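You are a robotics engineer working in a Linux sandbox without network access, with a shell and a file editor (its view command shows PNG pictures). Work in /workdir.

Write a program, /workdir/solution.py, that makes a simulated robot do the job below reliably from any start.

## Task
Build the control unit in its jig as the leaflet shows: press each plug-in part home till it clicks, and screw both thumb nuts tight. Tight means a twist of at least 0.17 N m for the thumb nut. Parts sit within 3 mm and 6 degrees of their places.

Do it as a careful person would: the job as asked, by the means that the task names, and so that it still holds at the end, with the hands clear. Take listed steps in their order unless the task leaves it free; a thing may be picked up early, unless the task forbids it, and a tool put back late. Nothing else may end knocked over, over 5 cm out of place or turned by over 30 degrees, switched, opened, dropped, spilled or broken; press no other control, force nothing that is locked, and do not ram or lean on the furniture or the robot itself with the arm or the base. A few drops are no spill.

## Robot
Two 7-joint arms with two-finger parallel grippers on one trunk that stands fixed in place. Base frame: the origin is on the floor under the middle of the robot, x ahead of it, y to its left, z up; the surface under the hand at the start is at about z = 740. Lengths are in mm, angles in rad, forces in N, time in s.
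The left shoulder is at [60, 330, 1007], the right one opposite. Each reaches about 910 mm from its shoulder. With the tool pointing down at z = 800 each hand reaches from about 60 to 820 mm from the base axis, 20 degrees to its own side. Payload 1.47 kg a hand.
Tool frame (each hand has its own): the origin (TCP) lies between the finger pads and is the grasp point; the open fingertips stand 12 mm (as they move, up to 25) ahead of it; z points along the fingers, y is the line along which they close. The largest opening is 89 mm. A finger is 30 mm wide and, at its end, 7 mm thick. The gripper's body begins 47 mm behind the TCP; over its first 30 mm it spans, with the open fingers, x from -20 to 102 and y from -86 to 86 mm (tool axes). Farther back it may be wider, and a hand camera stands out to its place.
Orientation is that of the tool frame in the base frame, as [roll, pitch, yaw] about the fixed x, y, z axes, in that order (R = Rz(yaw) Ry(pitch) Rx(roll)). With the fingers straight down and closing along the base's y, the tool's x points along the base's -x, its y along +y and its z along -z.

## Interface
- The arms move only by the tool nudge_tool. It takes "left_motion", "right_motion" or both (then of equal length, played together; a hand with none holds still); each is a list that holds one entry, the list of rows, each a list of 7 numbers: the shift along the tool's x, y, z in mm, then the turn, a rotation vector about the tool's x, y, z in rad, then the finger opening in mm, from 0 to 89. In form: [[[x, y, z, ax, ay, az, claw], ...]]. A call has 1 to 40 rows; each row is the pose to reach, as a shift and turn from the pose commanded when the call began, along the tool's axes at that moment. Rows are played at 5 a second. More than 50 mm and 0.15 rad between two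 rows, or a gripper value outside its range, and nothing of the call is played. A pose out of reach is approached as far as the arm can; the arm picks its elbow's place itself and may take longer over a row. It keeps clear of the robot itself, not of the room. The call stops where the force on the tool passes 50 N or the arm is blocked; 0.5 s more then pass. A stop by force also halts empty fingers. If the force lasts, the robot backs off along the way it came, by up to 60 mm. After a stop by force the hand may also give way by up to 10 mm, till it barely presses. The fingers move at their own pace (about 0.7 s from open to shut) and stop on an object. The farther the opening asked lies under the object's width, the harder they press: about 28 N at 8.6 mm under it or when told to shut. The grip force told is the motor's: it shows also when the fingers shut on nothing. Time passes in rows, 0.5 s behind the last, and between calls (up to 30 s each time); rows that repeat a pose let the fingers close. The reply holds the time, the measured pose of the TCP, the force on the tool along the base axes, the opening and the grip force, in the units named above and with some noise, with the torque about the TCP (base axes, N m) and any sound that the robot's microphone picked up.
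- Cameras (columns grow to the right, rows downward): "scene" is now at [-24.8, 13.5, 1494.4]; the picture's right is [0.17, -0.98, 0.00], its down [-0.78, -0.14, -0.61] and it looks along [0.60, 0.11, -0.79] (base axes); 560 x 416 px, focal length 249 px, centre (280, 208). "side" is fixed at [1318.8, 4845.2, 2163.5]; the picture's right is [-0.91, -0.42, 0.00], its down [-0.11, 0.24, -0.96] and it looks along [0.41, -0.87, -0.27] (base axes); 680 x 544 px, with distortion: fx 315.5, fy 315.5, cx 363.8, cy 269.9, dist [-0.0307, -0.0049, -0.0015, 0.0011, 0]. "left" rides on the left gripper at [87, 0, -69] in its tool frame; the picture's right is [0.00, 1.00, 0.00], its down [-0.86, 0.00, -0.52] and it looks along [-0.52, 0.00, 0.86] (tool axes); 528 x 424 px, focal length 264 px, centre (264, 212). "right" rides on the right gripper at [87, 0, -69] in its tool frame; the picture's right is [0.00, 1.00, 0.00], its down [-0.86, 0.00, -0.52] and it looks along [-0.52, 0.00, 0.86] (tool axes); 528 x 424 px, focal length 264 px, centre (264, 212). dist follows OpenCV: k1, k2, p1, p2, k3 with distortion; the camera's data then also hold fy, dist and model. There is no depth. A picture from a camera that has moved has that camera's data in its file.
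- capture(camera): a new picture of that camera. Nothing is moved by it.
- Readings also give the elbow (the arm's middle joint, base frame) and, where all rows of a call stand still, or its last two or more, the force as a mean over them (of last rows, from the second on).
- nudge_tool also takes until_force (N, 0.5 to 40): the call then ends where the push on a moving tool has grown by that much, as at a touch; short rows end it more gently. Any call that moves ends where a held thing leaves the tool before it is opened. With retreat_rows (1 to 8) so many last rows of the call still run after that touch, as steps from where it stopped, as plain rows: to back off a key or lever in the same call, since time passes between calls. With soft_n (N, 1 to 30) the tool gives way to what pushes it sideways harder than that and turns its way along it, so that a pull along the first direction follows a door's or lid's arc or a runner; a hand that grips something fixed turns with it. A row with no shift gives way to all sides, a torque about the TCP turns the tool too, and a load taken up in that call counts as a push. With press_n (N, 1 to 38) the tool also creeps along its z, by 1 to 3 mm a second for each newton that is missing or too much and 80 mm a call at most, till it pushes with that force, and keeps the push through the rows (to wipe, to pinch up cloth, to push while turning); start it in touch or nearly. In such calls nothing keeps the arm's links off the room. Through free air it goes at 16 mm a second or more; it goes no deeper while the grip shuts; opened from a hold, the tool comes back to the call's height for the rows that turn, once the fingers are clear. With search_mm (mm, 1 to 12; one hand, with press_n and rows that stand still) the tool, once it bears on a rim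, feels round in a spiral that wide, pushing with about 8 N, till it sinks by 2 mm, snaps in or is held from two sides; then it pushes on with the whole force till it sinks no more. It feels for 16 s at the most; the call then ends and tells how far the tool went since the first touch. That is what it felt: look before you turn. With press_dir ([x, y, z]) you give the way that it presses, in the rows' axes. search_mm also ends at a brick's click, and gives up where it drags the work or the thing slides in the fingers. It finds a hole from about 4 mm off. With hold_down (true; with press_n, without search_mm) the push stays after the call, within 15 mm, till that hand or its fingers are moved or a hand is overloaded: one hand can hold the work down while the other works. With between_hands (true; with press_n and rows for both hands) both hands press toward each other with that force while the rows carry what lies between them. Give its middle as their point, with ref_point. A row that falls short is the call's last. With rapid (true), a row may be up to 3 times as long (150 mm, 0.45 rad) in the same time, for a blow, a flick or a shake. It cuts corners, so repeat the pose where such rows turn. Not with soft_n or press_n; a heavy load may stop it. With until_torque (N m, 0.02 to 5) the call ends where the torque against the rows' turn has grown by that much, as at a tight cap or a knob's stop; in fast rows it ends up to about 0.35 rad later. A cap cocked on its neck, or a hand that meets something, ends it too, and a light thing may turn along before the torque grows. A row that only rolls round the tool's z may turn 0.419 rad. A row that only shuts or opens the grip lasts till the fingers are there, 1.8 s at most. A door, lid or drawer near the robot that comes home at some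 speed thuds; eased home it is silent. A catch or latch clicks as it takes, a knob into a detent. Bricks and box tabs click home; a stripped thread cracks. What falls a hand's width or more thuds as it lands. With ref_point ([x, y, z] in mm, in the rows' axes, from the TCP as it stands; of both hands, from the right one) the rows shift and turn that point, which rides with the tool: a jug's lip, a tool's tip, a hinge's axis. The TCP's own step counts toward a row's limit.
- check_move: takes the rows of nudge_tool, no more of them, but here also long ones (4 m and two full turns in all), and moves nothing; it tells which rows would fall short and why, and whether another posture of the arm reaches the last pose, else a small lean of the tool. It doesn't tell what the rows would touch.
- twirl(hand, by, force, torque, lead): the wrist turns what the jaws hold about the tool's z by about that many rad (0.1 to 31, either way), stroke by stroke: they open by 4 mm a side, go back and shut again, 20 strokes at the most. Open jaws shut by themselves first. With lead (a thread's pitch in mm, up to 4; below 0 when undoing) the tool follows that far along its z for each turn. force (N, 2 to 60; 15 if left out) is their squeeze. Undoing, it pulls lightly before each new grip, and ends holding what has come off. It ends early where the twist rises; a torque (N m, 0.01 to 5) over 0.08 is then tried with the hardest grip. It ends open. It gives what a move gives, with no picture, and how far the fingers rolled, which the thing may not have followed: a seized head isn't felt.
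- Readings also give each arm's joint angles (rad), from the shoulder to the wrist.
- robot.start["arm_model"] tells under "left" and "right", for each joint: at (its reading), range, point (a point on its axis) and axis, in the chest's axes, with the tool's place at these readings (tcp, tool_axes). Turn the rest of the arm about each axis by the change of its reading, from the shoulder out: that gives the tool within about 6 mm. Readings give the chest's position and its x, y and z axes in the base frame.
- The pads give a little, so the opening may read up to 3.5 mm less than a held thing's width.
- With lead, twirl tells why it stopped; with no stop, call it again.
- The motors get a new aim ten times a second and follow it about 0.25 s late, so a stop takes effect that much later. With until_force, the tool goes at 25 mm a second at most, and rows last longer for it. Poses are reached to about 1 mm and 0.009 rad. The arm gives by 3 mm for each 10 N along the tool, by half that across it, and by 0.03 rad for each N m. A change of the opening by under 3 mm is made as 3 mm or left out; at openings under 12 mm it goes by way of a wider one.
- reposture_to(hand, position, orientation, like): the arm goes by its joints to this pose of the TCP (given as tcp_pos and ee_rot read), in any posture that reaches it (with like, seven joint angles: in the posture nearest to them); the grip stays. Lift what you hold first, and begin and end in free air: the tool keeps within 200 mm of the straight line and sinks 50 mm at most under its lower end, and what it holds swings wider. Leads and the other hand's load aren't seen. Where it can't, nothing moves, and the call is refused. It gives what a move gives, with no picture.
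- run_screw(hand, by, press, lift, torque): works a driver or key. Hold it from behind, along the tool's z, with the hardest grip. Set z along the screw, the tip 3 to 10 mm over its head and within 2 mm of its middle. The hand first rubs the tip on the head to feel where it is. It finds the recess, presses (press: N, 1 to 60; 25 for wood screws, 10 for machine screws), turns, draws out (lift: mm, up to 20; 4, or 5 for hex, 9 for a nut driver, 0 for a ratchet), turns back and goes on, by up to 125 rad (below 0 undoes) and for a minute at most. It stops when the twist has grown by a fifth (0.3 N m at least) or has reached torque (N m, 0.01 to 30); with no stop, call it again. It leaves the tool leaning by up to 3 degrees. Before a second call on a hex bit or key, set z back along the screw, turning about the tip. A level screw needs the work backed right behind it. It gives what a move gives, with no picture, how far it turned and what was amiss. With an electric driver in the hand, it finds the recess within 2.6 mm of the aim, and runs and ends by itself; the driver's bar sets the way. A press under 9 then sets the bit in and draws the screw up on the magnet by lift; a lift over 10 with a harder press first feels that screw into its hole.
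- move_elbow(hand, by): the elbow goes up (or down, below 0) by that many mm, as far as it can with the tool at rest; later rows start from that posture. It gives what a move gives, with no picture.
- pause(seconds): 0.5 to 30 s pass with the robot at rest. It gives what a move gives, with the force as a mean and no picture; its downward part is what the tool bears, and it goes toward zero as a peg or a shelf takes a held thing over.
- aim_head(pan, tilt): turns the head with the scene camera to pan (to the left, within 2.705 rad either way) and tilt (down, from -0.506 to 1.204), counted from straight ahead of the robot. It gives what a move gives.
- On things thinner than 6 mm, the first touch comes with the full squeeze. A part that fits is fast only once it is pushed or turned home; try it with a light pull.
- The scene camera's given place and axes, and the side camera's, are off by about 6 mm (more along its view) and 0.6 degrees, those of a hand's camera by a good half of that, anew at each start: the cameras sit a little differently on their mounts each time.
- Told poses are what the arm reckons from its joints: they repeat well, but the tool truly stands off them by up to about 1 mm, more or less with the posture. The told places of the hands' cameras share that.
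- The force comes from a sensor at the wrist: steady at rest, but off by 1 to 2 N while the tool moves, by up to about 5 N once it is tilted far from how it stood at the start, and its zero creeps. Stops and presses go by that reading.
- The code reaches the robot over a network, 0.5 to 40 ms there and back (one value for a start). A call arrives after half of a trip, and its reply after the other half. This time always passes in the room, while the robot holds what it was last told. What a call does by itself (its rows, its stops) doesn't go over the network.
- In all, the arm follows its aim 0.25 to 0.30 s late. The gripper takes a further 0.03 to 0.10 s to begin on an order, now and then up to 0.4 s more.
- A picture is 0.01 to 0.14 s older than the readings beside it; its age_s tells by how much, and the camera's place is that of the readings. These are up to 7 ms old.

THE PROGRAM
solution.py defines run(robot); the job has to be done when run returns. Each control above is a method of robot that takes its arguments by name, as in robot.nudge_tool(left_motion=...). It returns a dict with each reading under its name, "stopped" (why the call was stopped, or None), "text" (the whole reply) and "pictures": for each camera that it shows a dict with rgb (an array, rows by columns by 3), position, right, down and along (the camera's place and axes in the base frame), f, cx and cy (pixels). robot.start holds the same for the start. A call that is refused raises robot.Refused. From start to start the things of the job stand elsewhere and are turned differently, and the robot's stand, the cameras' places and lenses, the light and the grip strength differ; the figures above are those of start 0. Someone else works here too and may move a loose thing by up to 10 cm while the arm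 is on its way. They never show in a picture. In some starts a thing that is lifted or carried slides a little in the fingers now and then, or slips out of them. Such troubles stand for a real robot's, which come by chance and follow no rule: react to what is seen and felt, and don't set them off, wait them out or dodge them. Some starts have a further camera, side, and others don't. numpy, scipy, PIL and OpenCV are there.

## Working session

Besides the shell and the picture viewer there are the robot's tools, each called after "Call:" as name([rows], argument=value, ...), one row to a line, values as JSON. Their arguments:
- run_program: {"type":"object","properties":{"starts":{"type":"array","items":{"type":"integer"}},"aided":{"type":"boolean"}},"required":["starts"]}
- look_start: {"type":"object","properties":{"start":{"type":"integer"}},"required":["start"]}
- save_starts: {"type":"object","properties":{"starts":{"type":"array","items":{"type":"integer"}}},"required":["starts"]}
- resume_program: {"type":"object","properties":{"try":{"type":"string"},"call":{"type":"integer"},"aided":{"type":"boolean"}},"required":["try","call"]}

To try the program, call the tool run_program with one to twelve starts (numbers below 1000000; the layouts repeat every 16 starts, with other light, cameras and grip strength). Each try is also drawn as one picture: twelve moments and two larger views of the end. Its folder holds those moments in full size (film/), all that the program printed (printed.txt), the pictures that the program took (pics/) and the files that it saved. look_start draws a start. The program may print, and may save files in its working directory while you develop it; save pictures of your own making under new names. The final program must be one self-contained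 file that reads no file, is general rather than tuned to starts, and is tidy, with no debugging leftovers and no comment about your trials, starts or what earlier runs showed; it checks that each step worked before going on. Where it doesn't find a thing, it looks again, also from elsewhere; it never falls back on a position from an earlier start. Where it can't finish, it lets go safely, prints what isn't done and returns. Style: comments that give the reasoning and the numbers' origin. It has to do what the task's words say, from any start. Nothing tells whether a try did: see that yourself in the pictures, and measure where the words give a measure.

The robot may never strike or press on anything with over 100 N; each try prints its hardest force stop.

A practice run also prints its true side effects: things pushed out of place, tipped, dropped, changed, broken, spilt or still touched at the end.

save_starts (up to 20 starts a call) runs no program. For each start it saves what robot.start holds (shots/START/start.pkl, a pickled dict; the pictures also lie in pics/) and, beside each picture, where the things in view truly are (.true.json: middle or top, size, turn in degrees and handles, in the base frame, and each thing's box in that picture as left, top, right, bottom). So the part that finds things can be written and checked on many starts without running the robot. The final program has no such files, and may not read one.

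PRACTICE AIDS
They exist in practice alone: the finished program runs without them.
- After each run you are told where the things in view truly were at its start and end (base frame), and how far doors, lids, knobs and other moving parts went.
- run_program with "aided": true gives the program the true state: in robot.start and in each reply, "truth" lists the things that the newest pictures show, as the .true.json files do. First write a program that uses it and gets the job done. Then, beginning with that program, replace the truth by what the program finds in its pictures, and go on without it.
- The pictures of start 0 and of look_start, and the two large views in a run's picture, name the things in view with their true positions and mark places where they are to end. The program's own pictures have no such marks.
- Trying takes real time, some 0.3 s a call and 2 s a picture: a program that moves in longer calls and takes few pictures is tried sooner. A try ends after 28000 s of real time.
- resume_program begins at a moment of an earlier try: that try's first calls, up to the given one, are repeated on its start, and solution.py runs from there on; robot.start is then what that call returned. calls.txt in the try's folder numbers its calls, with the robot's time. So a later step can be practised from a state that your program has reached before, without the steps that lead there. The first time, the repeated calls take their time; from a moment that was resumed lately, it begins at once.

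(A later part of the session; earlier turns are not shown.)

```bash
cd /workdir; awk '$1>=278&&$1<=286' runs/013_start34/replies.txt | sed "s/'press_dir': \[[^]]*\]//" | cut -c1-420; grep -n "50 N" runs/013_start39/replies.txt | cut -c1-400
```

```text
278 t=491.5 nudge_tool left 9 {'until_force': 5} p=[514.0, 254.1, 809.4] F=[1.5, -0.1, 0.7] M=[0.03, 0.23, 0.02] gap=17.2 {'stopped': "stopped in row 9 (left hand): the force on the tool changed by as much as was asked; the commanded pose now lies on the row's line, as far along as the tool got", 'stopped in row 9 (left hand)': "the force on the tool changed by as much as was asked; the commanded pose now lies on the
279 t=506.0 nudge_tool left 8 {'press_n': 12, , 'search_mm': 4} p=[508.0, 255.8, 805.3] F=[2.4, -0.9, 1.4] M=[0.06, 0.25, 0.01] gap=17.2 {'stopped': 'stopped in row 8 (left hand): it sank and bears again, or is held from two sides; the commanded pose is now the measured one', 'the left tool went since the first touch': [-6.1, 1.8, -3.9], 'stopped in row 8 (left hand)': 'it sank and bears again, or is held from two si
280 t=509.0 nudge_tool left 12 {'until_force': 20} p=[508.2, 252.1, 864.6] F=[1.6, 4.0, -0.3] M=[0.33, 0.24, 0.05] gap=17.2 {}
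281 t=511.5 nudge_tool left 9 {} p=[378.3, 325.8, 797.9] F=[1.8, -0.2, 0.7] M=[0.03, 0.24, -0.01] gap=17.2 {}
282 t=512.3 nudge_tool left 1 {} p=[378.1, 327.8, 798.8] F=[1.6, -0.4, 0.7] M=[0.04, 0.22, 0.0] gap=17.2 {}
283 t=515.0 nudge_tool left 10 {'until_force': 3} p=[378.0, 327.7, 778.9] F=[1.6, -0.2, 0.6] M=[0.03, 0.23, 0.0] gap=17.2 {'stopped': "stopped in row 10 (left hand): the force on the tool changed by as much as was asked; the commanded pose now lies on the row's line, as far along as the tool got", 'stopped in row 10 (left hand)': "the force on the tool changed by as much as was asked; the commanded pose now lies on t
284 t=516.1 nudge_tool left 1 {} p=[378.0, 327.7, 778.9] F=[1.7, -0.2, 0.7] M=[0.03, 0.25, 0.0] gap=31.2 {}
285 t=517.3 nudge_tool left 3 {} p=[381.2, 328.7, 813.7] F=[1.4, -0.5, 0.4] M=[0.06, 0.19, -0.02] gap=31.2 {}
286 t=518.9 nudge_tool left 4 {} p=[380.8, 328.3, 909.3] F=[1.6, -0.2, 0.8] M=[0.04, 0.22, 0.0] gap=31.2 {}
73:73 t=122.9 nudge_tool right 1 {} p=[665.6, -244.5, 777.7] F=[0.3, -0.7, 1.0] M=[0.02, 0.07, 0.0] gap=0.0 {'stopped': 'stopped in row 1 (right hand): the force on the tool passed its limit at 50 N (the readings are from after the stop); the commanded pose is now the measured one', 'stops so far': '1, the hardest at 50 N', 'stopped in row 1 (right hand)': 'the force on the tool passed its limit a
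74:74 t=124.0 nudge_tool right 1 {} p=[665.6, -244.0, 778.1] F=[0.3, -0.1, 0.3] M=[0.02, 0.05, -0.01] gap=53.9 {'stops so far': '1, the hardest at 50 N'}
75:75 t=127.2 nudge_tool right 13 {'until_force': 20} p=[662.8, -242.5, 837.7] F=[-0.2, -0.1, 0.1] M=[0.02, -0.02, -0.01] gap=53.9 {'stops so far': '1, the hardest at 50 N'}
76:76 t=129.1 nudge_tool right 6 {} p=[618.7, -323.0, 835.6] F=[-0.1, -0.2, 0.1] M=[0.03, 0.0, 0.0] gap=80.0 {'stops so far': '1, the hardest at 50 N'}
78:78 t=131.0 nudge_tool right 6 {} p=[601.0, -188.3, 836.0] F=[0.0, -0.1, 0.3] M=[0.01, 0.01, -0.01] gap=80.0 {'stops so far': '1, the hardest at 50 N'}
80:80 t=137.7 nudge_tool right 3 {} p=[600.7, -188.5, 910.9] F=[-0.2, -0.3, 0.0] M=[0.04, -0.02, 0.0] gap=80.0 {'stops so far': '1, the hardest at 50 N'}
81:81 t=139.5 reposture_to right 0 {} p=[665.7, -294.3, 910.6] F=[0.1, 0.3, -0.3] M=[-0.04, 0.04, 0.0] gap=80.0 {'stops so far': '1, the hardest at 50 N'}
82:82 t=140.9 nudge_tool right 4 {} p=[665.5, -293.2, 822.2] F=[0.2, 0.1, -0.1] M=[-0.01, 0.03, -0.01] gap=53.9 {'stops so far': '1, the hardest at 50 N'}
84:84 t=142.7 nudge_tool right 6 {} p=[689.0, -254.8, 780.9] F=[0.1, -0.2, -0.1] M=[0.03, 0.01, -0.01] gap=53.9 {'stops so far': '1, the hardest at 50 N'}
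86:86 t=144.6 nudge_tool right 6 {'until_force': 6} p=[687.1, -255.7, 769.9] F=[0.1, 0.0, 0.3] M=[0.0, 0.0, -0.01] gap=53.9 {'stops so far': '1, the hardest at 50 N'}
87:87 t=146.3 nudge_tool right 1 {} p=[687.1, -255.7, 769.9] F=[0.0, -0.1, 0.2] M=[0.01, 0.0, -0.01] gap=40.0 {'stops so far': '1, the hardest at 50 N'}
88:88 t=147.9 nudge_tool right 5 {'until_force': 15} p=[687.0, -255.9, 790.3] F=[0.3, 0.0, -0.8] M=[0.01, 0.04, -0.01] gap=40.0 {'stops so far': '1, the hardest at 50 N'}
89:89 t=149.6 nudge_tool right 5 {} p=[687.0, -256.2, 910.6] F=[0.6, 0.0, -0.4] M=[-0.01, 0.09, -0.01] gap=40.0 {'stops so far': '1, the hardest at 50 N'}
90:90 t=152.9 reposture_to right 0 {} p=[424.6, 97.4, 910.5] F=[0.3, 0.1, -0.7] M=[0.0, 0.04, -0.01] gap=40.0 {'stops so far': '1, the hardest at 50 N'}
91:91 t=154.6 nudge_tool right 6 {} p=[425.1, 97.3, 788.7] F=[0.2, -0.2, -1.0] M=[0.04, 0.02, -0.01] gap=40.0 {'stops so far': '1, the hardest at 50 N'}
92:92 t=157.2 nudge_tool right 10 {'until_force': 3} p=[425.1, 97.1, 767.2] F=[0.1, -0.2, -0.7] M=[0.04, 0.02, -0.01] gap=40.0 {'stops so far': '1, the hardest at 50 N'}
93:93 t=158.2 nudge_tool right 1 {} p=[425.3, 97.4, 767.5] F=[0.0, 0.0, 0.2] M=[0.01, 0.0, -0.01] gap=54.5 {'stops so far': '1, the hardest at 50 N'}
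94:94 t=159.4 nudge_tool right 3 {} p=[424.8, 96.7, 802.3] F=[-0.2, 0.0, 0.1] M=[0.0, -0.03, -0.01] gap=54.5 {'stops so far': '1, the hardest at 50 N'}
95:95 t=160.8 nudge_tool right 4 {} p=[424.8, 96.9, 910.0] F=[-0.4, -0.3, -0.1] M=[0.06, -0.06, -0.01] gap=54.5 {'stops so far': '1, the hardest at 50 N'}
96:96 t=163.8 reposture_to right 0 {} p=[300.8, -478.2, 1000.4] F=[0.2, 0.1, -0.1] M=[-0.01, 0.03, -0.01] gap=54.5 {'stops so far': '1, the hardest at 50 N'}
97:97 t=164.7 nudge_tool right 2 {} p=[301.3, -478.1, 1000.4] F=[0.2, 0.0, -0.1] M=[0.01, 0.03, -0.01] gap=54.5 {'stops so far': '1, the hardest at 50 N'}
98:98 t=166.9 reposture_to left 0 {} p=[340.6, 71.1, 908.7] F=[-0.5, -0.2, 0.3] M=[0.05, -0.07, 0.02] gap=80.0 {'stops so far': '1, the hardest at 50 N'}
99:99 t=168.3 nudge_tool left 4 {} p=[340.2, 72.2, 834.4] F=[-0.5, -0.1, 0.4] M=[0.03, -0.07, 0.02] gap=80.0 {'stops so far': '1, the hardest at 50 N'}
101:101 t=170.2 nudge_tool left 6 {} p=[411.9, 181.4, 835.2] F=[-0.2, -0.3, 0.3] M=[0.05, -0.02, 0.02] gap=80.0 {'stops so far': '1, the hardest at 50 N'}
103:103 t=174.8 nudge_tool left 4 {} p=[384.2, 123.5, 813.1] F=[-0.4, 0.5, 0.2] M=[-0.06, -0.05, 0.0] gap=53.9 {'stops so far': '1, the hardest at 50 N'}
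105:105 t=176.6 nudge_tool left 6 {} p=[425.9, 96.9, 777.7] F=[-0.5, 0.2, 0.2] M=[-0.02, -0.08, 0.0] gap=53.9 {'stops so far': '1, the hardest at 50 N'}
107:107 t=178.5 nudge_tool left 6 {'until_force': 6} p=[425.1, 97.3, 767.0] F=[-0.4, 0.3, 0.3] M=[-0.04, -0.07, 0.0] gap=53.9 {'stops so far': '1, the hardest at 50 N'}
108:108 t=180.2 nudge_tool left 1 {} p=[425.0, 97.5, 766.9] F=[-0.4, 0.4, 0.3] M=[-0.08, -0.06, 0.0] gap=40.0 {'stops so far': '1, the hardest at 50 N'}
109:109 t=181.8 nudge_tool left 5 {'until_force': 15} p=[424.5, 98.2, 786.1] F=[-0.3, 0.3, -0.7] M=[-0.04, -0.05, 0.0] gap=40.0 {'stops so far': '1, the hardest at 50 N'}
110:110 t=183.6 nudge_tool left 6 {} p=[509.5, 149.4, 828.8] F=[-0.4, 0.4, -0.6] M=[-0.05, -0.07, 0.0] gap=40.0 {'stops so far': '1, the hardest at 50 N'}
112:112 t=185.4 nudge_tool left 6 {} p=[559.4, 149.4, 794.1] F=[-0.5, 0.2, -0.5] M=[-0.01, -0.08, 0.0] gap=40.0 {'stops so far': '1, the hardest at 50 N'}
114:114 t=186.5 nudge_tool left 1 {} p=[559.9, 149.5, 787.2] F=[0.2, 0.4, -0.7] M=[-0.04, 0.0, 0.0] gap=40.0 {'stops so far': '1, the hardest at 50 N'}
115:115 t=188.8 nudge_tool left 9 {'until_force': 5} p=[559.2, 149.6, 781.0] F=[-0.4, 0.4, -0.6] M=[-0.06, -0.04, 0.0] gap=40.0 {'stopped': "stopped in row 9 (left hand): the force on the tool changed by as much as was asked; the commanded pose now lies on the row's line, as far along as the tool got", 'stops so far': '1, the hardest at 50 N', 'stopped in row 9 (left hand)': "the force on the tool
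116:116 t=189.8 nudge_tool left 1 {} p=[559.5, 149.6, 781.3] F=[-0.3, 0.4, 0.3] M=[-0.05, -0.05, 0.0] gap=46.4 {'stops so far': '1, the hardest at 50 N'}
117:117 t=190.9 nudge_tool left 3 {} p=[559.8, 149.6, 806.3] F=[-0.4, 0.3, 0.1] M=[-0.04, -0.06, 0.0] gap=46.4 {'stops so far': '1, the hardest at 50 N'}
119:119 t=192.5 nudge_tool left 4 {} p=[559.9, 150.2, 909.4] F=[-0.4, 0.5, 0.1] M=[-0.07, -0.05, 0.0] gap=46.4 {'stops so far': '1, the hardest at 50 N'}
120:120 t=194.4 reposture_to left 0 {} p=[424.5, 410.8, 914.5] F=[-0.1, -0.1, 0.6] M=[0.03, 0.0, 0.01] gap=46.4 {'stops so far': '1, the hardest at 50 N'}
121:121 t=195.8 nudge_tool left 2 {} p=[424.7, 410.8, 914.5] F=[-0.1, -0.3, 0.6] M=[0.05, 0.0, 0.02] gap=80.3 {'stops so far': '1, the hardest at 50 N'}
123:123 t=197.6 nudge_tool left 6 {} p=[380.0, 523.5, 915.2] F=[-0.2, -0.1, 0.4] M=[0.01, -0.03, 0.0] gap=80.3 {'stops so far': '1, the hardest at 50 N'}
125:125 t=200.2 reposture_to left 0 {} p=[454.1, 437.2, 909.6] F=[-0.3, 0.3, 0.3] M=[-0.04, -0.05, 0.0] gap=80.3 {'stops so far': '1, the hardest at 50 N'}
126:126 t=201.5 nudge_tool left 4 {} p=[454.2, 437.1, 831.3] F=[-0.5, 0.3, 0.3] M=[-0.04, -0.07, 0.0] gap=38.0 {'stops so far': '1, the hardest at 50 N'}
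128:128 t=203.3 nudge_tool left 6 {} p=[459.5, 486.7, 795.7] F=[-0.3, 0.3, 0.4] M=[-0.04, -0.05, 0.0] gap=38.0 {'stops so far': '1, the hardest at 50 N'}
130:130 t=205.9 nudge_tool left 9 {'until_force': 6} p=[459.5, 486.7, 771.5] F=[0.0, 0.2, 0.3] M=[-0.03, 0.0, 0.0] gap=38.0 {'stops so far': '1, the hardest at 50 N'}
131:131 t=206.9 nudge_tool left 1 {} p=[459.4, 486.7, 771.5] F=[-0.2, -0.1, 0.4] M=[0.1, 0.09, 0.05] gap=24.1 {'stops so far': '1, the hardest at 50 N'}
132:132 t=208.4 nudge_tool left 5 {'until_force': 15} p=[459.2, 486.4, 791.2] F=[-0.4, 0.2, -1.4] M=[-0.03, -0.05, 0.0] gap=24.1 {'stops so far': '1, the hardest at 50 N'}
133:133 t=209.9 nudge_tool left 4 {} p=[458.1, 486.5, 908.7] F=[-0.2, 0.2, -1.2] M=[-0.03, -0.01, -0.02] gap=24.1 {'stops so far': '1, the hardest at 50 N'}
134:134 t=212.4 reposture_to left 0 {} p=[561.6, 99.2, 909.1] F=[-0.2, 0.4, -1.3] M=[-0.06, -0.04, 0.0] gap=24.1 {'stops so far': '1, the hardest at 50 N'}
135:135 t=214.2 nudge_tool left 2 {} p=[561.3, 97.8, 894.1] F=[-0.2, 0.4, -1.4] M=[-0.05, -0.02, -0.01] gap=24.1 {'stops so far': '1, the hardest at 50 N'}
137:137 t=216.0 nudge_tool left 6 {} p=[560.4, 148.0, 858.8] F=[-0.3, 0.3, -1.3] M=[-0.04, -0.03, 0.01] gap=24.1 {'stops so far': '1, the hardest at 50 N'}
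139:139 t=217.5 nudge_tool left 2 {} p=[560.8, 147.8, 850.3] F=[-0.3, 0.2, -1.2] M=[-0.03, -0.03, 0.0] gap=24.1 {'stops so far': '1, the hardest at 50 N'}
140:140 t=219.9 nudge_tool left 9 {'until_force': 5} p=[561.2, 148.1, 842.7] F=[-0.3, 0.4, -1.3] M=[-0.04, -0.03, 0.0] gap=24.1 {'stops so far': '1, the hardest at 50 N'}
141:141 t=223.4 nudge_tool left 14 {'until_force': 8} p=[561.2, 147.7, 791.3] F=[-1.0, 0.3, 1.5] M=[0.08, -0.01, 0.02] gap=24.1 {'stops so far': '1, the hardest at 50 N'}
142:142 t=224.9 nudge_tool left 1 {} p=[561.5, 148.1, 790.7] F=[-0.4, 0.3, 0.4] M=[-0.04, -0.06, 0.0] gap=30.4 {'stops so far': '1, the hardest at 50 N'}
143:143 t=226.1 nudge_tool left 3 {} p=[561.1, 147.9, 816.0] F=[-0.5, 0.4, 0.1] M=[-0.05, -0.07, 0.0] gap=30.4 {'stops so far': '1, the hardest at 50 N'}
145:145 t=227.7 nudge_tool left 4 {} p=[560.8, 148.0, 909.3] F=[-0.3, 0.3, 0.0] M=[-0.04, -0.05, 0.0] gap=30.4 {'stops so far': '1, the hardest at 50 N'}
146:146 t=231.2 reposture_to left 0 {} p=[299.6, 479.5, 999.5] F=[-0.3, 0.3, 0.2] M=[-0.03, -0.04, 0.0] gap=30.4 {'stops so far': '1, the hardest at 50 N'}
147:147 t=232.2 nudge_tool left 2 {} p=[300.0, 479.5, 999.6] F=[-0.3, 0.2, 0.2] M=[-0.02, -0.05, 0.0] gap=30.4 {'stops so far': '1, the hardest at 50 N'}
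148:148 t=234.1 reposture_to right 0 {} p=[646.5, -106.8, 909.6] F=[-0.2, -0.1, -0.5] M=[0.01, -0.05, -0.02] gap=54.5 {'stops so far': '1, the hardest at 50 N'}
149:149 t=235.5 nudge_tool right 4 {} p=[646.8, -106.9, 835.4] F=[0.1, -0.3, 0.2] M=[0.05, 0.02, 0.01] gap=80.3 {'stops so far': '1, the hardest at 50 N'}
151:151 t=237.3 nudge_tool right 6 {} p=[526.0, -193.3, 836.1] F=[0.2, -0.3, 0.1] M=[0.05, 0.04, 0.01] gap=80.0 {'stops so far': '1, the hardest at 50 N'}
153:153 t=241.2 nudge_tool right 5 {} p=[611.8, -155.0, 821.5] F=[0.0, -0.1, -0.1] M=[0.03, 0.0, -0.01] gap=54.5 {'stops so far': '1, the hardest at 50 N'}
155:155 t=243.0 nudge_tool right 6 {} p=[650.4, -124.9, 785.5] F=[0.3, 0.1, 0.0] M=[0.0, 0.05, -0.01] gap=54.5 {'stops so far': '1, the hardest at 50 N'}
157:157 t=245.1 nudge_tool right 7 {'until_force': 6} p=[651.4, -124.4, 771.1] F=[0.2, 0.1, 0.1] M=[-0.01, 0.03, -0.01] gap=53.9 {'stops so far': '1, the hardest at 50 N'}
158:158 t=246.6 nudge_tool right 1 {} p=[651.5, -124.4, 771.2] F=[0.1, 0.1, 0.2] M=[0.0, 0.03, -0.01] gap=40.0 {'stops so far': '1, the hardest at 50 N'}
159:159 t=248.2 nudge_tool right 5 {'until_force': 15} p=[651.7, -124.3, 791.2] F=[-0.1, 0.0, -0.2] M=[0.01, -0.01, -0.02] gap=40.0 {'stops so far': '1, the hardest at 50 N'}
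160:160 t=249.6 nudge_tool right 4 {} p=[651.1, -124.8, 910.0] F=[0.4, -0.1, -0.2] M=[0.02, 0.06, -0.01] gap=40.0 {'stops so far': '1, the hardest at 50 N'}
161:161 t=252.2 reposture_to right 0 {} p=[549.4, -185.8, 910.1] F=[0.5, 0.2, 0.1] M=[-0.04, 0.06, 0.03] gap=40.0 {'stops so far': '1, the hardest at 50 N'}
162:162 t=253.4 nudge_tool right 3 {} p=[549.0, -185.6, 853.8] F=[0.6, -0.2, 0.1] M=[0.01, 0.07, 0.04] gap=40.0 {'stops so far': '1, the hardest at 50 N'}
163:163 t=255.5 reposture_to left 0 {} p=[497.5, -65.0, 945.2] F=[-0.9, -0.5, 0.4] M=[0.08, -0.11, 0.1] gap=30.4 {'stops so far': '1, the hardest at 50 N'}
164:164 t=256.7 nudge_tool left 2 {} p=[498.7, -64.3, 945.3] F=[-0.9, -0.7, 0.1] M=[0.09, -0.1, 0.09] gap=22.3 {'stops so far': '1, the hardest at 50 N'}
165:165 t=257.9 nudge_tool left 3 {} p=[498.0, -103.7, 906.7] F=[-0.9, -0.5, 0.3] M=[0.09, -0.11, 0.09] gap=22.3 {'stops so far': '1, the hardest at 50 N'}
167:167 t=259.7 nudge_tool left 6 {} p=[548.9, -129.2, 881.7] F=[-0.8, -0.5, 0.3] M=[0.08, -0.09, 0.08] gap=22.3 {'stops so far': '1, the hardest at 50 N'}
169:169 t=261.8 nudge_tool left 7 {'until_force': 6} p=[548.4, -140.3, 868.3] F=[-0.9, -0.5, 0.2] M=[0.08, -0.1, 0.09] gap=22.3 {'stops so far': '1, the hardest at 50 N'}
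170:170 t=262.8 nudge_tool left 1 {} p=[548.3, -140.4, 868.2] F=[-0.9, -0.7, 0.3] M=[0.22, -0.09, 0.01] gap=8.7 {'stops so far': '1, the hardest at 50 N'}
171:171 t=263.8 nudge_tool right 1 {} p=[548.9, -185.7, 854.0] F=[0.1, -0.6, 0.0] M=[0.08, 0.02, -0.01] gap=53.9 {'stops so far': '1, the hardest at 50 N'}
172:172 t=265.1 nudge_tool right 4 {} p=[549.3, -242.0, 910.9] F=[0.4, 0.0, 0.1] M=[0.02, 0.04, 0.01] gap=53.9 {'stops so far': '1, the hardest at 50 N'}
173:173 t=267.6 reposture_to right 0 {} p=[300.7, -478.8, 1000.1] F=[-0.1, 0.1, 0.1] M=[0.0, -0.01, -0.01] gap=53.9 {'stops so far': '1, the hardest at 50 N'}
174:174 t=268.6 nudge_tool right 2 {} p=[300.8, -478.9, 1000.3] F=[-0.2, 0.0, 0.0] M=[0.02, -0.03, -0.02] gap=53.9 {'stops so far': '1, the hardest at 50 N'}
175:175 t=269.6 nudge_tool left 2 {} p=[548.2, -140.4, 909.5] F=[-1.0, -0.6, -0.3] M=[0.06, -0.11, 0.09] gap=8.7 {'stops so far': '1, the hardest at 50 N'}
176:176 t=272.0 reposture_to left 0 {} p=[561.8, 153.3, 909.2] F=[-0.5, 0.1, 0.0] M=[-0.01, -0.08, 0.0] gap=8.7 {'stops so far': '1, the hardest at 50 N'}
< truncated lines 90-133 >
...ouch': [-2.3, 0.0, -1.1], 'stops so far': '1, the hardest at 50 N'}
232:232 t=362.4 nudge_tool left 2 {} p=[560.0, 205.0, 808.6] F=[5.7, -5.1, 5.1] M=[-0.15, -0.23, -0.02] gap=18.0 {'stops so far': '1, the hardest at 50 N'}
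233:233 t=365.4 nudge_tool left 12 {'until_force': 20} p=[555.2, 209.2, 863.2] F=[0.1, 0.0, -0.1] M=[0.01, 0.01, 0.0] gap=18.0 {'stops so far': '1, the hardest at 50 N'}
234:234 t=366.6 nudge_tool left 3 {} p=[515.4, 175.9, 859.6] F=[0.1, 0.2, -0.2] M=[-0.04, 0.01, 0.0] gap=18.0 {'stops so far': '1, the hardest at 50 N'}
236:236 t=368.4 nudge_tool left 6 {} p=[562.5, 204.1, 824.1] F=[-0.2, 0.0, 0.0] M=[0.0, -0.04, 0.01] gap=18.0 {'stops so far': '1, the hardest at 50 N'}
238:238 t=369.6 nudge_tool left 2 {} p=[562.5, 203.8, 816.3] F=[0.1, 0.1, -0.3] M=[0.01, 0.02, 0.02] gap=18.0 {'stops so far': '1, the hardest at 50 N'}
239:239 t=372.1 nudge_tool left 9 {'until_force': 5} p=[562.4, 203.1, 810.4] F=[0.0, 0.2, 0.0] M=[-0.02, 0.0, 0.01] gap=18.0 {'stopped': "stopped in row 9 (left hand): the force on the tool changed by as much as was asked; the commanded pose now lies on the row's line, as far along as the tool got", 'stops so far': '1, the hardest at 50 N', 'stopped in row 9 (left hand)': "the force on the tool ch
240:240 t=389.3 nudge_tool left 8 {'press_n': 12, 'press_dir': [0.100828370729568, -0.00040527049422607597, 0.9949037518332352], 'search_mm': 4} p=[561.9, 200.3, 807.7] F=[7.2, -2.6, 5.7] M=[-0.11, -0.25, -0.01] gap=17.7 {'the left tool went since the first touch': [-1.5, -2.7, -2.8], 'stops so far': '1, the hardest at 50 N'}
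241:241 t=390.3 nudge_tool left 2 {} p=[562.0, 200.3, 807.7] F=[6.7, -2.2, 3.1] M=[-0.1, -0.28, -0.03] gap=17.7 {'stops so far': '1, the hardest at 50 N'}
242:242 t=393.2 nudge_tool left 12 {'until_force': 20} p=[561.3, 196.2, 863.4] F=[-0.4, 0.0, -0.4] M=[0.01, -0.05, 0.0] gap=17.7 {'stops so far': '1, the hardest at 50 N'}
243:243 t=394.4 nudge_tool left 3 {} p=[537.6, 243.4, 862.8] F=[-0.1, 0.1, 0.0] M=[-0.01, -0.02, 0.0] gap=17.7 {'stops so far': '1, the hardest at 50 N'}
245:245 t=396.3 nudge_tool left 6 {} p=[561.7, 203.7, 823.9] F=[0.0, 0.1, -0.1] M=[-0.01, -0.01, 0.0] gap=17.7 {'stops so far': '1, the hardest at 50 N'}
247:247 t=397.5 nudge_tool left 2 {} p=[560.9, 203.6, 814.9] F=[-0.2, 0.0, 0.1] M=[0.0, -0.04, 0.01] gap=17.7 {'stops so far': '1, the hardest at 50 N'}
248:248 t=400.1 nudge_tool left 9 {'until_force': 5} p=[561.0, 203.3, 808.9] F=[0.1, 0.1, 0.5] M=[0.02, -0.01, 0.0] gap=17.7 {'stopped': "stopped in row 9 (left hand): the force on the tool changed by as much as was asked; the commanded pose now lies on the row's line, as far along as the tool got", 'stops so far': '1, the hardest at 50 N', 'stopped in row 9 (left hand)': "the force on the tool ch
249:249 t=417.3 nudge_tool left 8 {'press_n': 12, 'press_dir': [0.029995500202495654, 0.003591029291916556, 0.9995435830799108], 'search_mm': 4} p=[561.0, 204.3, 807.2] F=[3.4, -6.6, 8.9] M=[-0.19, -0.16, 0.0] gap=17.1 {'the left tool went since the first touch': [-0.4, 1.1, -1.1], 'stops so far': '1, the hardest at 50 N'}
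250:250 t=418.3 nudge_tool left 2 {} p=[561.1, 204.2, 807.2] F=[4.4, -6.0, 5.6] M=[-0.17, -0.21, -0.01] gap=17.1 {'stops so far': '1, the hardest at 50 N'}
251:251 t=421.5 nudge_tool left 13 {'until_force': 20} p=[557.5, 208.1, 861.4] F=[-0.1, 0.1, -0.2] M=[0.0, -0.03, -0.01] gap=17.1 {'stops so far': '1, the hardest at 50 N'}
252:252 t=423.9 nudge_tool left 9 {} p=[426.1, 327.7, 799.8] F=[-0.1, 0.0, 0.0] M=[0.0, -0.03, 0.0] gap=17.1 {'stops so far': '1, the hardest at 50 N'}
253:253 t=426.7 nudge_tool left 10 {'until_force': 3} p=[426.6, 327.6, 780.4] F=[-0.4, 0.1, 0.6] M=[-0.01, -0.04, 0.0] gap=17.1 {'stopped': "stopped in row 10 (left hand): the force on the tool changed by as much as was asked; the commanded pose now lies on the row's line, as far along as the tool got", 'stops so far': '1, the hardest at 50 N', 'stopped in row 10 (left hand)': "the force on the to
254:254 t=427.7 nudge_tool left 1 {} p=[426.6, 327.6, 780.3] F=[-0.5, 0.1, 0.0] M=[-0.02, -0.08, 0.0] gap=31.3 {'stops so far': '1, the hardest at 50 N'}
255:255 t=428.8 nudge_tool left 3 {} p=[427.1, 327.7, 815.5] F=[-0.2, 0.1, -0.2] M=[0.0, -0.03, 0.0] gap=31.3 {'stops so far': '1, the hardest at 50 N'}
256:256 t=430.5 nudge_tool left 5 {} p=[366.9, 265.1, 834.2] F=[-0.2, -0.4, 0.3] M=[0.08, -0.03, 0.02] gap=80.0 {'stops so far': '1, the hardest at 50 N'}
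258:258 t=432.3 nudge_tool left 6 {} p=[368.4, 391.6, 834.4] F=[-0.1, -0.4, 0.5] M=[0.06, -0.01, 0.02] gap=80.0 {'stops so far': '1, the hardest at 50 N'}
260:260 t=434.9 nudge_tool left 4 {} p=[374.8, 325.2, 838.1] F=[-0.3, 0.2, 0.1] M=[-0.02, -0.06, 0.0] gap=32.5 {'stops so far': '1, the hardest at 50 N'}
262:262 t=436.7 nudge_tool left 6 {} p=[424.5, 327.1, 803.2] F=[-0.2, 0.1, 0.1] M=[0.0, -0.03, 0.0] gap=32.5 {'stops so far': '1, the hardest at 50 N'}
264:264 t=439.0 nudge_tool left 8 {'until_force': 6} p=[425.4, 328.2, 783.8] F=[-0.4, 0.1, 0.2] M=[-0.01, -0.07, 0.01] gap=32.5 {'stops so far': '1, the hardest at 50 N'}
265:265 t=439.9 nudge_tool left 1 {} p=[425.3, 328.2, 783.7] F=[-0.4, 0.0, 0.2] M=[0.0, -0.07, 0.01] gap=17.7 {'stops so far': '1, the hardest at 50 N'}
266:266 t=441.5 nudge_tool left 5 {'until_force': 15} p=[425.2, 328.2, 803.0] F=[-0.2, 0.2, -0.3] M=[-0.03, -0.04, 0.0] gap=17.7 {'stops so far': '1, the hardest at 50 N'}
267:267 t=443.3 nudge_tool left 6 {} p=[515.5, 229.8, 860.4] F=[-0.3, 0.1, -0.2] M=[-0.01, -0.05, -0.01] gap=17.7 {'stops so far': '1, the hardest at 50 N'}
269:269 t=445.1 nudge_tool left 6 {} p=[559.7, 204.4, 825.4] F=[-0.2, 0.2, -0.2] M=[-0.02, -0.04, 0.0] gap=17.7 {'stops so far': '1, the hardest at 50 N'}
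271:271 t=446.2 nudge_tool left 1 {} p=[559.5, 206.2, 817.4] F=[-0.2, 0.1, 0.0] M=[0.0, -0.04, 0.01] gap=17.7 {'stops so far': '1, the hardest at 50 N'}
272:272 t=448.4 nudge_tool left 8 {'until_force': 5} p=[559.9, 205.8, 812.1] F=[-0.1, 1.0, 3.3] M=[-0.03, -0.09, 0.0] gap=17.7 {'stops so far': '1, the hardest at 50 N'}
273:273 t=449.9 nudge_tool left 5 {'until_force': 8} p=[560.9, 205.1, 810.7] F=[0.2, 0.7, 0.4] M=[-0.02, -0.1, 0.03] gap=17.7 {'stopped': "stopped in row 5 (left hand): the force on the tool changed by as much as was asked; the commanded pose now lies on the row's line, as far along as the tool got", 'stops so far': '1, the hardest at 50 N', 'stopped in row 5 (left hand)': "the force on the tool c
274:274 t=467.1 nudge_tool left 8 {'press_n': 12, 'press_dir': [-0.006999942833473391, 0.0035925578418417956, 0.9999690466851864], 'search_mm': 4} p=[559.2, 208.6, 808.4] F=[-5.0, -5.7, 11.0] M=[-0.21, 0.12, 0.0] gap=17.1 {'the left tool went since the first touch': [-1.4, 3.3, -2.3], 'stops so far': '1, the hardest at 50 N'}
275:275 t=468.0 nudge_tool left 2 {} p=[559.1, 208.6, 808.4] F=[0.8, -5.8, 2.4] M=[-0.22, -0.02, -0.03] gap=17.1 {'stops so far': '1, the hardest at 50 N'}
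276:276 t=471.0 nudge_tool left 12 {'until_force': 20} p=[559.6, 213.1, 866.1] F=[-0.2, 0.1, -0.2] M=[0.0, -0.04, 0.0] gap=17.7 {'stops so far': '1, the hardest at 50 N'}
277:277 t=472.6 nudge_tool left 5 {} p=[511.6, 179.2, 860.2] F=[-0.4, 0.1, -0.1] M=[-0.01, -0.06, 0.0] gap=17.7 {'stops so far': '1, the hardest at 50 N'}
279:279 t=474.4 nudge_tool left 6 {} p=[559.3, 205.9, 824.6] F=[-0.3, 0.1, 0.0] M=[-0.01, -0.05, 0.01] gap=17.7 {'stops so far': '1, the hardest at 50 N'}
281:281 t=475.7 nudge_tool left 2 {} p=[561.3, 204.7, 815.9] F=[-0.3, 0.3, -0.3] M=[-0.05, -0.05, 0.0] gap=17.7 {'stops so far': '1, the hardest at 50 N'}
282:282 t=478.2 nudge_tool left 9 {'until_force': 5} p=[561.3, 204.6, 811.6] F=[-0.3, 0.2, 0.5] M=[-0.04, -0.06, 0.0] gap=17.7 {'stopped': "stopped in row 9 (left hand): the force on the tool changed by as much as was asked; the commanded pose now lies on the row's line, as far along as the tool got", 'stops so far': '1, the hardest at 50 N', 'stopped in row 9 (left hand)': "the force on the tool 
283:283 t=495.3 nudge_tool left 8 {'press_n': 12, 'press_dir': [0.07293518110673816, 0.00158841117697869, 0.9973354181552265], 'search_mm': 4} p=[561.3, 201.6, 807.5] F=[7.6, -2.9, 3.7] M=[-0.1, -0.33, 0.0] gap=17.1 {'the left tool went since the first touch': [-0.1, -2.9, -3.9], 'stops so far': '1, the hardest at 50 N'}
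284:284 t=496.3 nudge_tool left 2 {} p=[561.5, 201.6, 807.4] F=[4.3, -2.3, 4.0] M=[-0.1, -0.26, -0.01] gap=17.1 {'stops so far': '1, the hardest at 50 N'}
285:285 t=499.5 nudge_tool left 13 {'until_force': 20} p=[559.6, 198.6, 863.7] F=[-0.4, 0.3, -0.3] M=[-0.04, -0.05, 0.0] gap=17.1 {'stops so far': '1, the hardest at 50 N'}
286:286 t=500.7 nudge_tool left 3 {} p=[537.9, 246.2, 862.4] F=[-0.4, 0.4, -0.3] M=[-0.04, -0.06, 0.0] gap=17.1 {'stops so far': '1, the hardest at 50 N'}
288:288 t=502.5 nudge_tool left 6 {} p=[561.5, 204.8, 823.1] F=[-0.5, 0.3, -0.2] M=[-0.04, -0.07, 0.0] gap=17.1 {'stops so far': '1, the hardest at 50 N'}
290:290 t=503.8 nudge_tool left 2 {} p=[560.3, 207.6, 814.9] F=[-0.7, -0.2, -0.1] M=[0.03, -0.11, 0.0] gap=17.1 {'stops so far': '1, the hardest at 50 N'}
291:291 t=506.2 nudge_tool left 9 {'until_force': 5} p=[561.0, 205.9, 809.7] F=[-0.3, 0.4, 0.4] M=[0.0, -0.1, -0.01] gap=17.1 {'stopped': "stopped in row 9 (left hand): the force on the tool changed by as much as was asked; the commanded pose now lies on the row's line, as far along as the tool got", 'stops so far': '1, the hardest at 50 N', 'stopped in row 9 (left hand)': "the force on the tool c
292:292 t=523.4 nudge_tool left 8 {'press_n': 12, 'press_dir': [-0.004999979166692709, -0.0015926330083668476, 0.9999862317694347], 'search_mm': 4} p=[559.5, 204.8, 807.2] F=[4.7, -1.6, 4.5] M=[-0.08, -0.23, -0.01] gap=17.1 {'the left tool went since the first touch': [-1.7, -0.8, -1.7], 'stops so far': '1, the hardest at 50 N'}
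293:293 t=524.4 nudge_tool left 2 {} p=[559.5, 204.8, 807.2] F=[3.6, -0.6, 3.9] M=[-0.09, -0.24, -0.04] gap=17.1 {'stops so far': '1, the hardest at 50 N'}
294:294 t=527.6 nudge_tool left 13 {'until_force': 20} p=[556.2, 206.5, 863.4] F=[-0.4, 0.4, -0.4] M=[-0.06, -0.06, 0.0] gap=17.1 {'stops so far': '1, the hardest at 50 N'}
295:295 t=530.0 nudge_tool left 9 {} p=[424.0, 327.6, 799.3] F=[-0.4, 0.2, -0.2] M=[-0.02, -0.06, 0.0] gap=17.1 {'stops so far': '1, the hardest at 50 N'}
296:296 t=532.5 nudge_tool left 10 {'until_force': 3} p=[423.9, 327.4, 781.3] F=[-0.7, 0.3, -0.2] M=[-0.04, -0.1, 0.0] gap=17.1 {'stopped': "stopped in row 10 (left hand): the force on the tool changed by as much as was asked; the commanded pose now lies on the row's line, as far along as the tool got", 'stops so far': '1, the hardest at 50 N', 'stopped in row 10 (left hand)': "the force on the to
297:297 t=533.4 nudge_tool left 1 {} p=[423.9, 327.5, 781.3] F=[-0.7, 0.4, 0.0] M=[-0.05, -0.11, -0.01] gap=31.3 {'stops so far': '1, the hardest at 50 N'}
298:298 t=534.6 nudge_tool left 3 {} p=[424.0, 327.5, 816.8] F=[-0.3, 0.4, -0.1] M=[-0.06, -0.05, 0.0] gap=31.3 {'stops so far': '1, the hardest at 50 N'}
299:299 t=536.2 nudge_tool left 4 {} p=[366.4, 265.3, 834.9] F=[-0.5, -0.1, 0.3] M=[0.02, -0.06, 0.01] gap=79.5 {'stops so far': '1, the hardest at 50 N'}
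301:301 t=538.1 nudge_tool left 6 {} p=[368.1, 391.9, 835.2] F=[-0.3, 0.1, 0.1] M=[0.01, -0.04, 0.01] gap=79.5 {'stops so far': '1, the hardest at 50 N'}
303:303 t=540.6 nudge_tool left 4 {} p=[374.8, 325.1, 839.2] F=[-0.4, 0.5, -0.1] M=[-0.07, -0.05, 0.0] gap=31.9 {'stops so far': '1, the hardest at 50 N'}
305:305 t=542.4 nudge_tool left 6 {} p=[423.8, 326.8, 803.7] F=[-0.5, 0.4, 0.1] M=[-0.05, -0.07, 0.01] gap=31.9 {'stops so far': '1, the hardest at 50 N'}
307:307 t=544.7 nudge_tool left 8 {'until_force': 6} p=[423.9, 326.8, 782.8] F=[-0.3, 0.2, 0.2] M=[-0.03, -0.05, 0.01] gap=31.9 {'stops so far': '1, the hardest at 50 N'}
308:308 t=545.9 nudge_tool left 1 {} p=[423.9, 326.8, 782.8] F=[-0.4, 0.2, 0.2] M=[-0.05, -0.05, 0.0] gap=17.7 {'stops so far': '1, the hardest at 50 N'}
309:309 t=547.4 nudge_tool left 5 {'until_force': 15} p=[424.1, 326.9, 803.1] F=[-0.5, 0.3, -0.2] M=[-0.03, -0.06, 0.0] gap=17.7 {'stops so far': '1, the hardest at 50 N'}
310:310 t=549.9 nudge_tool left 9 {} p=[512.0, 178.4, 859.7] F=[-0.4, 0.5, -0.3] M=[-0.07, -0.06, 0.0] gap=17.7 {'stops so far': '1, the hardest at 50 N'}
312:312 t=551.7 nudge_tool left 6 {} p=[559.8, 205.6, 824.6] F=[-0.3, 0.4, -0.1] M=[-0.06, -0.05, 0.01] gap=17.7 {'stops so far': '1, the hardest at 50 N'}
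314:314 t=553.0 nudge_tool left 2 {} p=[560.0, 205.5, 817.0] F=[-0.2, 0.4, 0.0] M=[-0.06, -0.03, 0.0] gap=17.7 {'stops so far': '1, the hardest at 50 N'}
315:315 t=555.7 nudge_tool left 9 {'until_force': 5} p=[560.1, 205.6, 810.3] F=[-0.1, 0.5, 0.7] M=[-0.05, -0.07, 0.01] gap=17.7 {'stopped': "stopped in row 9 (left hand): the force on the tool changed by as much as was asked; the commanded pose now lies on the row's line, as far along as the tool got", 'stops so far': '1, the hardest at 50 N', 'stopped in row 9 (left hand)': "the force on the tool
316:316 t=572.9 nudge_tool left 8 {'press_n': 12, 'press_dir': [-0.0019999986666669333, -0.003592638676016657, 0.9999915464406071], 'search_mm': 4} p=[557.9, 208.4, 807.4] F=[8.3, -5.1, 6.5] M=[-0.22, -0.4, -0.01] gap=17.1 {'the left tool went since the first touch': [-2.1, 2.6, -2.6], 'stops so far': '1, the hardest at 50 N'}
317:317 t=573.9 nudge_tool left 2 {} p=[558.0, 208.5, 807.4] F=[7.1, -3.6, 4.3] M=[-0.18, -0.39, -0.03] gap=17.7 {'stops so far': '1, the hardest at 50 N'}
318:318 t=577.0 nudge_tool left 13 {'until_force': 20} p=[552.3, 211.9, 862.2] F=[-0.5, 0.4, -0.1] M=[-0.05, -0.07, 0.0] gap=17.7 {'stops so far': '1, the hardest at 50 N'}
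319:319 t=578.3 nudge_tool left 3 {} p=[512.4, 179.1, 859.5] F=[-0.4, 0.4, 0.1] M=[-0.06, -0.06, 0.01] gap=17.7 {'stops so far': '1, the hardest at 50 N'}
321:321 t=580.1 nudge_tool left 6 {} p=[560.4, 206.3, 824.9] F=[-0.5, 0.3, 0.2] M=[-0.04, -0.07, 0.01] gap=17.7 {'stops so far': '1, the hardest at 50 N'}
323:323 t=581.2 nudge_tool left 2 {} p=[560.1, 205.8, 816.3] F=[-0.4, 0.3, 0.2] M=[-0.03, -0.06, 0.01] gap=17.7 {'stops so far': '1, the hardest at 50 N'}
324:324 t=584.0 nudge_tool left 9 {'until_force': 5} p=[560.2, 205.9, 810.7] F=[-0.8, 0.3, 0.8] M=[-0.02, -0.06, 0.0] gap=17.7 {'stopped': "stopped in row 9 (left hand): the force on the tool changed by as much as was asked; the commanded pose now lies on the row's line, as far along as the tool got", 'stops so far': '1, the hardest at 50 N', 'stopped in row 9 (left hand)': "the force on the tool 
325:325 t=601.1 nudge_tool left 8 {'press_n': 12, 'press_dir': [0.013999542671148515, 0.003592293787762167, 0.9998955486601298], 'search_mm': 4} p=[557.6, 211.4, 808.4] F=[-6.5, 1.7, 11.2] M=[-0.02, 0.05, -0.01] gap=17.7 {'the left tool went since the first touch': [-4.0, 6.0, -2.4], 'stops so far': '1, the hardest at 50 N'}
326:326 t=602.1 nudge_tool left 2 {} p=[557.4, 211.3, 808.4] F=[-0.1, -0.1, 3.7] M=[0.01, -0.1, 0.02] gap=17.7 {'stops so far': '1, the hardest at 50 N'}
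```

```bash
cd /workdir; awk '/^--- 279$/,/^--- 285$/' runs/013_start34/texts.txt | cut -c1-200 | head -24; for s in 34 39 46; do grep -o "^[0-9]* .*'heard': '[a-z ,]*'" runs/013_start$s/replies.txt | awk '{printf "%s:%s ",$1,$NF}'; echo; done
```

```text
--- 279
the left tool went since the first touch: [-6.1, 1.8, -3.9]
stopped in row 8 (left hand): it sank and bears again, or is held from two sides; the commanded pose is now the measured one
--- 280

--- 281

--- 282

--- 283
stopped in row 10 (left hand): the force on the tool changed by as much as was asked; the commanded pose now lies on the row's line, as far along as the tool got
--- 284

--- 285
169:'snap' 
184:'snap' 
176:'snap' 310:'snap' 353:'snap' 399:'snap' 
```

```bash
cd /workdir; W=330 dev/rp 013_start46 414 424 | head -12; dev/lg 013_start46 400 500 | head -20
```

```text
414 t=616.1 right 4 p=[712.6,-146.1,835.3] F=[0.3,-0.3,0.7] gap=41.9
416 t=617.9 right 6 p=[700.5,-96.9,800.0] F=[-0.2,-0.3,0.3] gap=41.9
418 t=620.4 right 9 {uf: 6} p=[701.3,-97.4,772.5] F=[0.2,-0.5,0.8] gap=41.9
419 t=621.4 right 1 p=[701.3,-97.4,772.4] F=[0.3,-0.7,0.7] gap=28.1
420 t=622.9 right 5 {uf: 15} p=[700.9,-97.4,792.9] F=[0.1,-0.5,0.3] gap=28.1
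421 t=624.3 right 4 p=[700.9,-96.5,909.2] F=[0.5,0.0,-0.7] gap=28.1
422 reposture_to REFUSED it found no way there; nothing moved
423 t=627.0 reposture_to right 0 p=[384.3,-230.1,910.4] F=[0.2,0.0,0.2] gap=28.1
424 t=628.5 right 5 p=[384.0,-230.2,792.2] F=[0.2,-0.5,0.3] gap=28.1
[400] pressed [2. 0 -2.7]
[403] refit 0.25 [0. -0.4 0.2] [0. 0 0.]
[403] after 0.72 [0.3 0.5 0.]
[417] take black relay right cost 3.62 rating 0.85 moved [-0.3 0.6 -0.4] [0. 0 -0.004]
black relay: reposture_to was refused: it found no way there; nothing moved
[422] set down black relay [359.4 -237.1 753.9]
black relay: the right camera can't get over [305. -255.]
black relay: the right camera can't get over [305. -255.]
black relay: the right camera can't get over [305. -255.]
black relay: the right camera can't get over [305. -255.]
black relay: the right camera can't get over [305. -255.]
black relay: the right camera can't get over [305. -255.]
black relay: the right camera can't get over [305. -255.]
<run_path>.Trouble: the black relay couldn't be fitted
real 748.3678884506226
```

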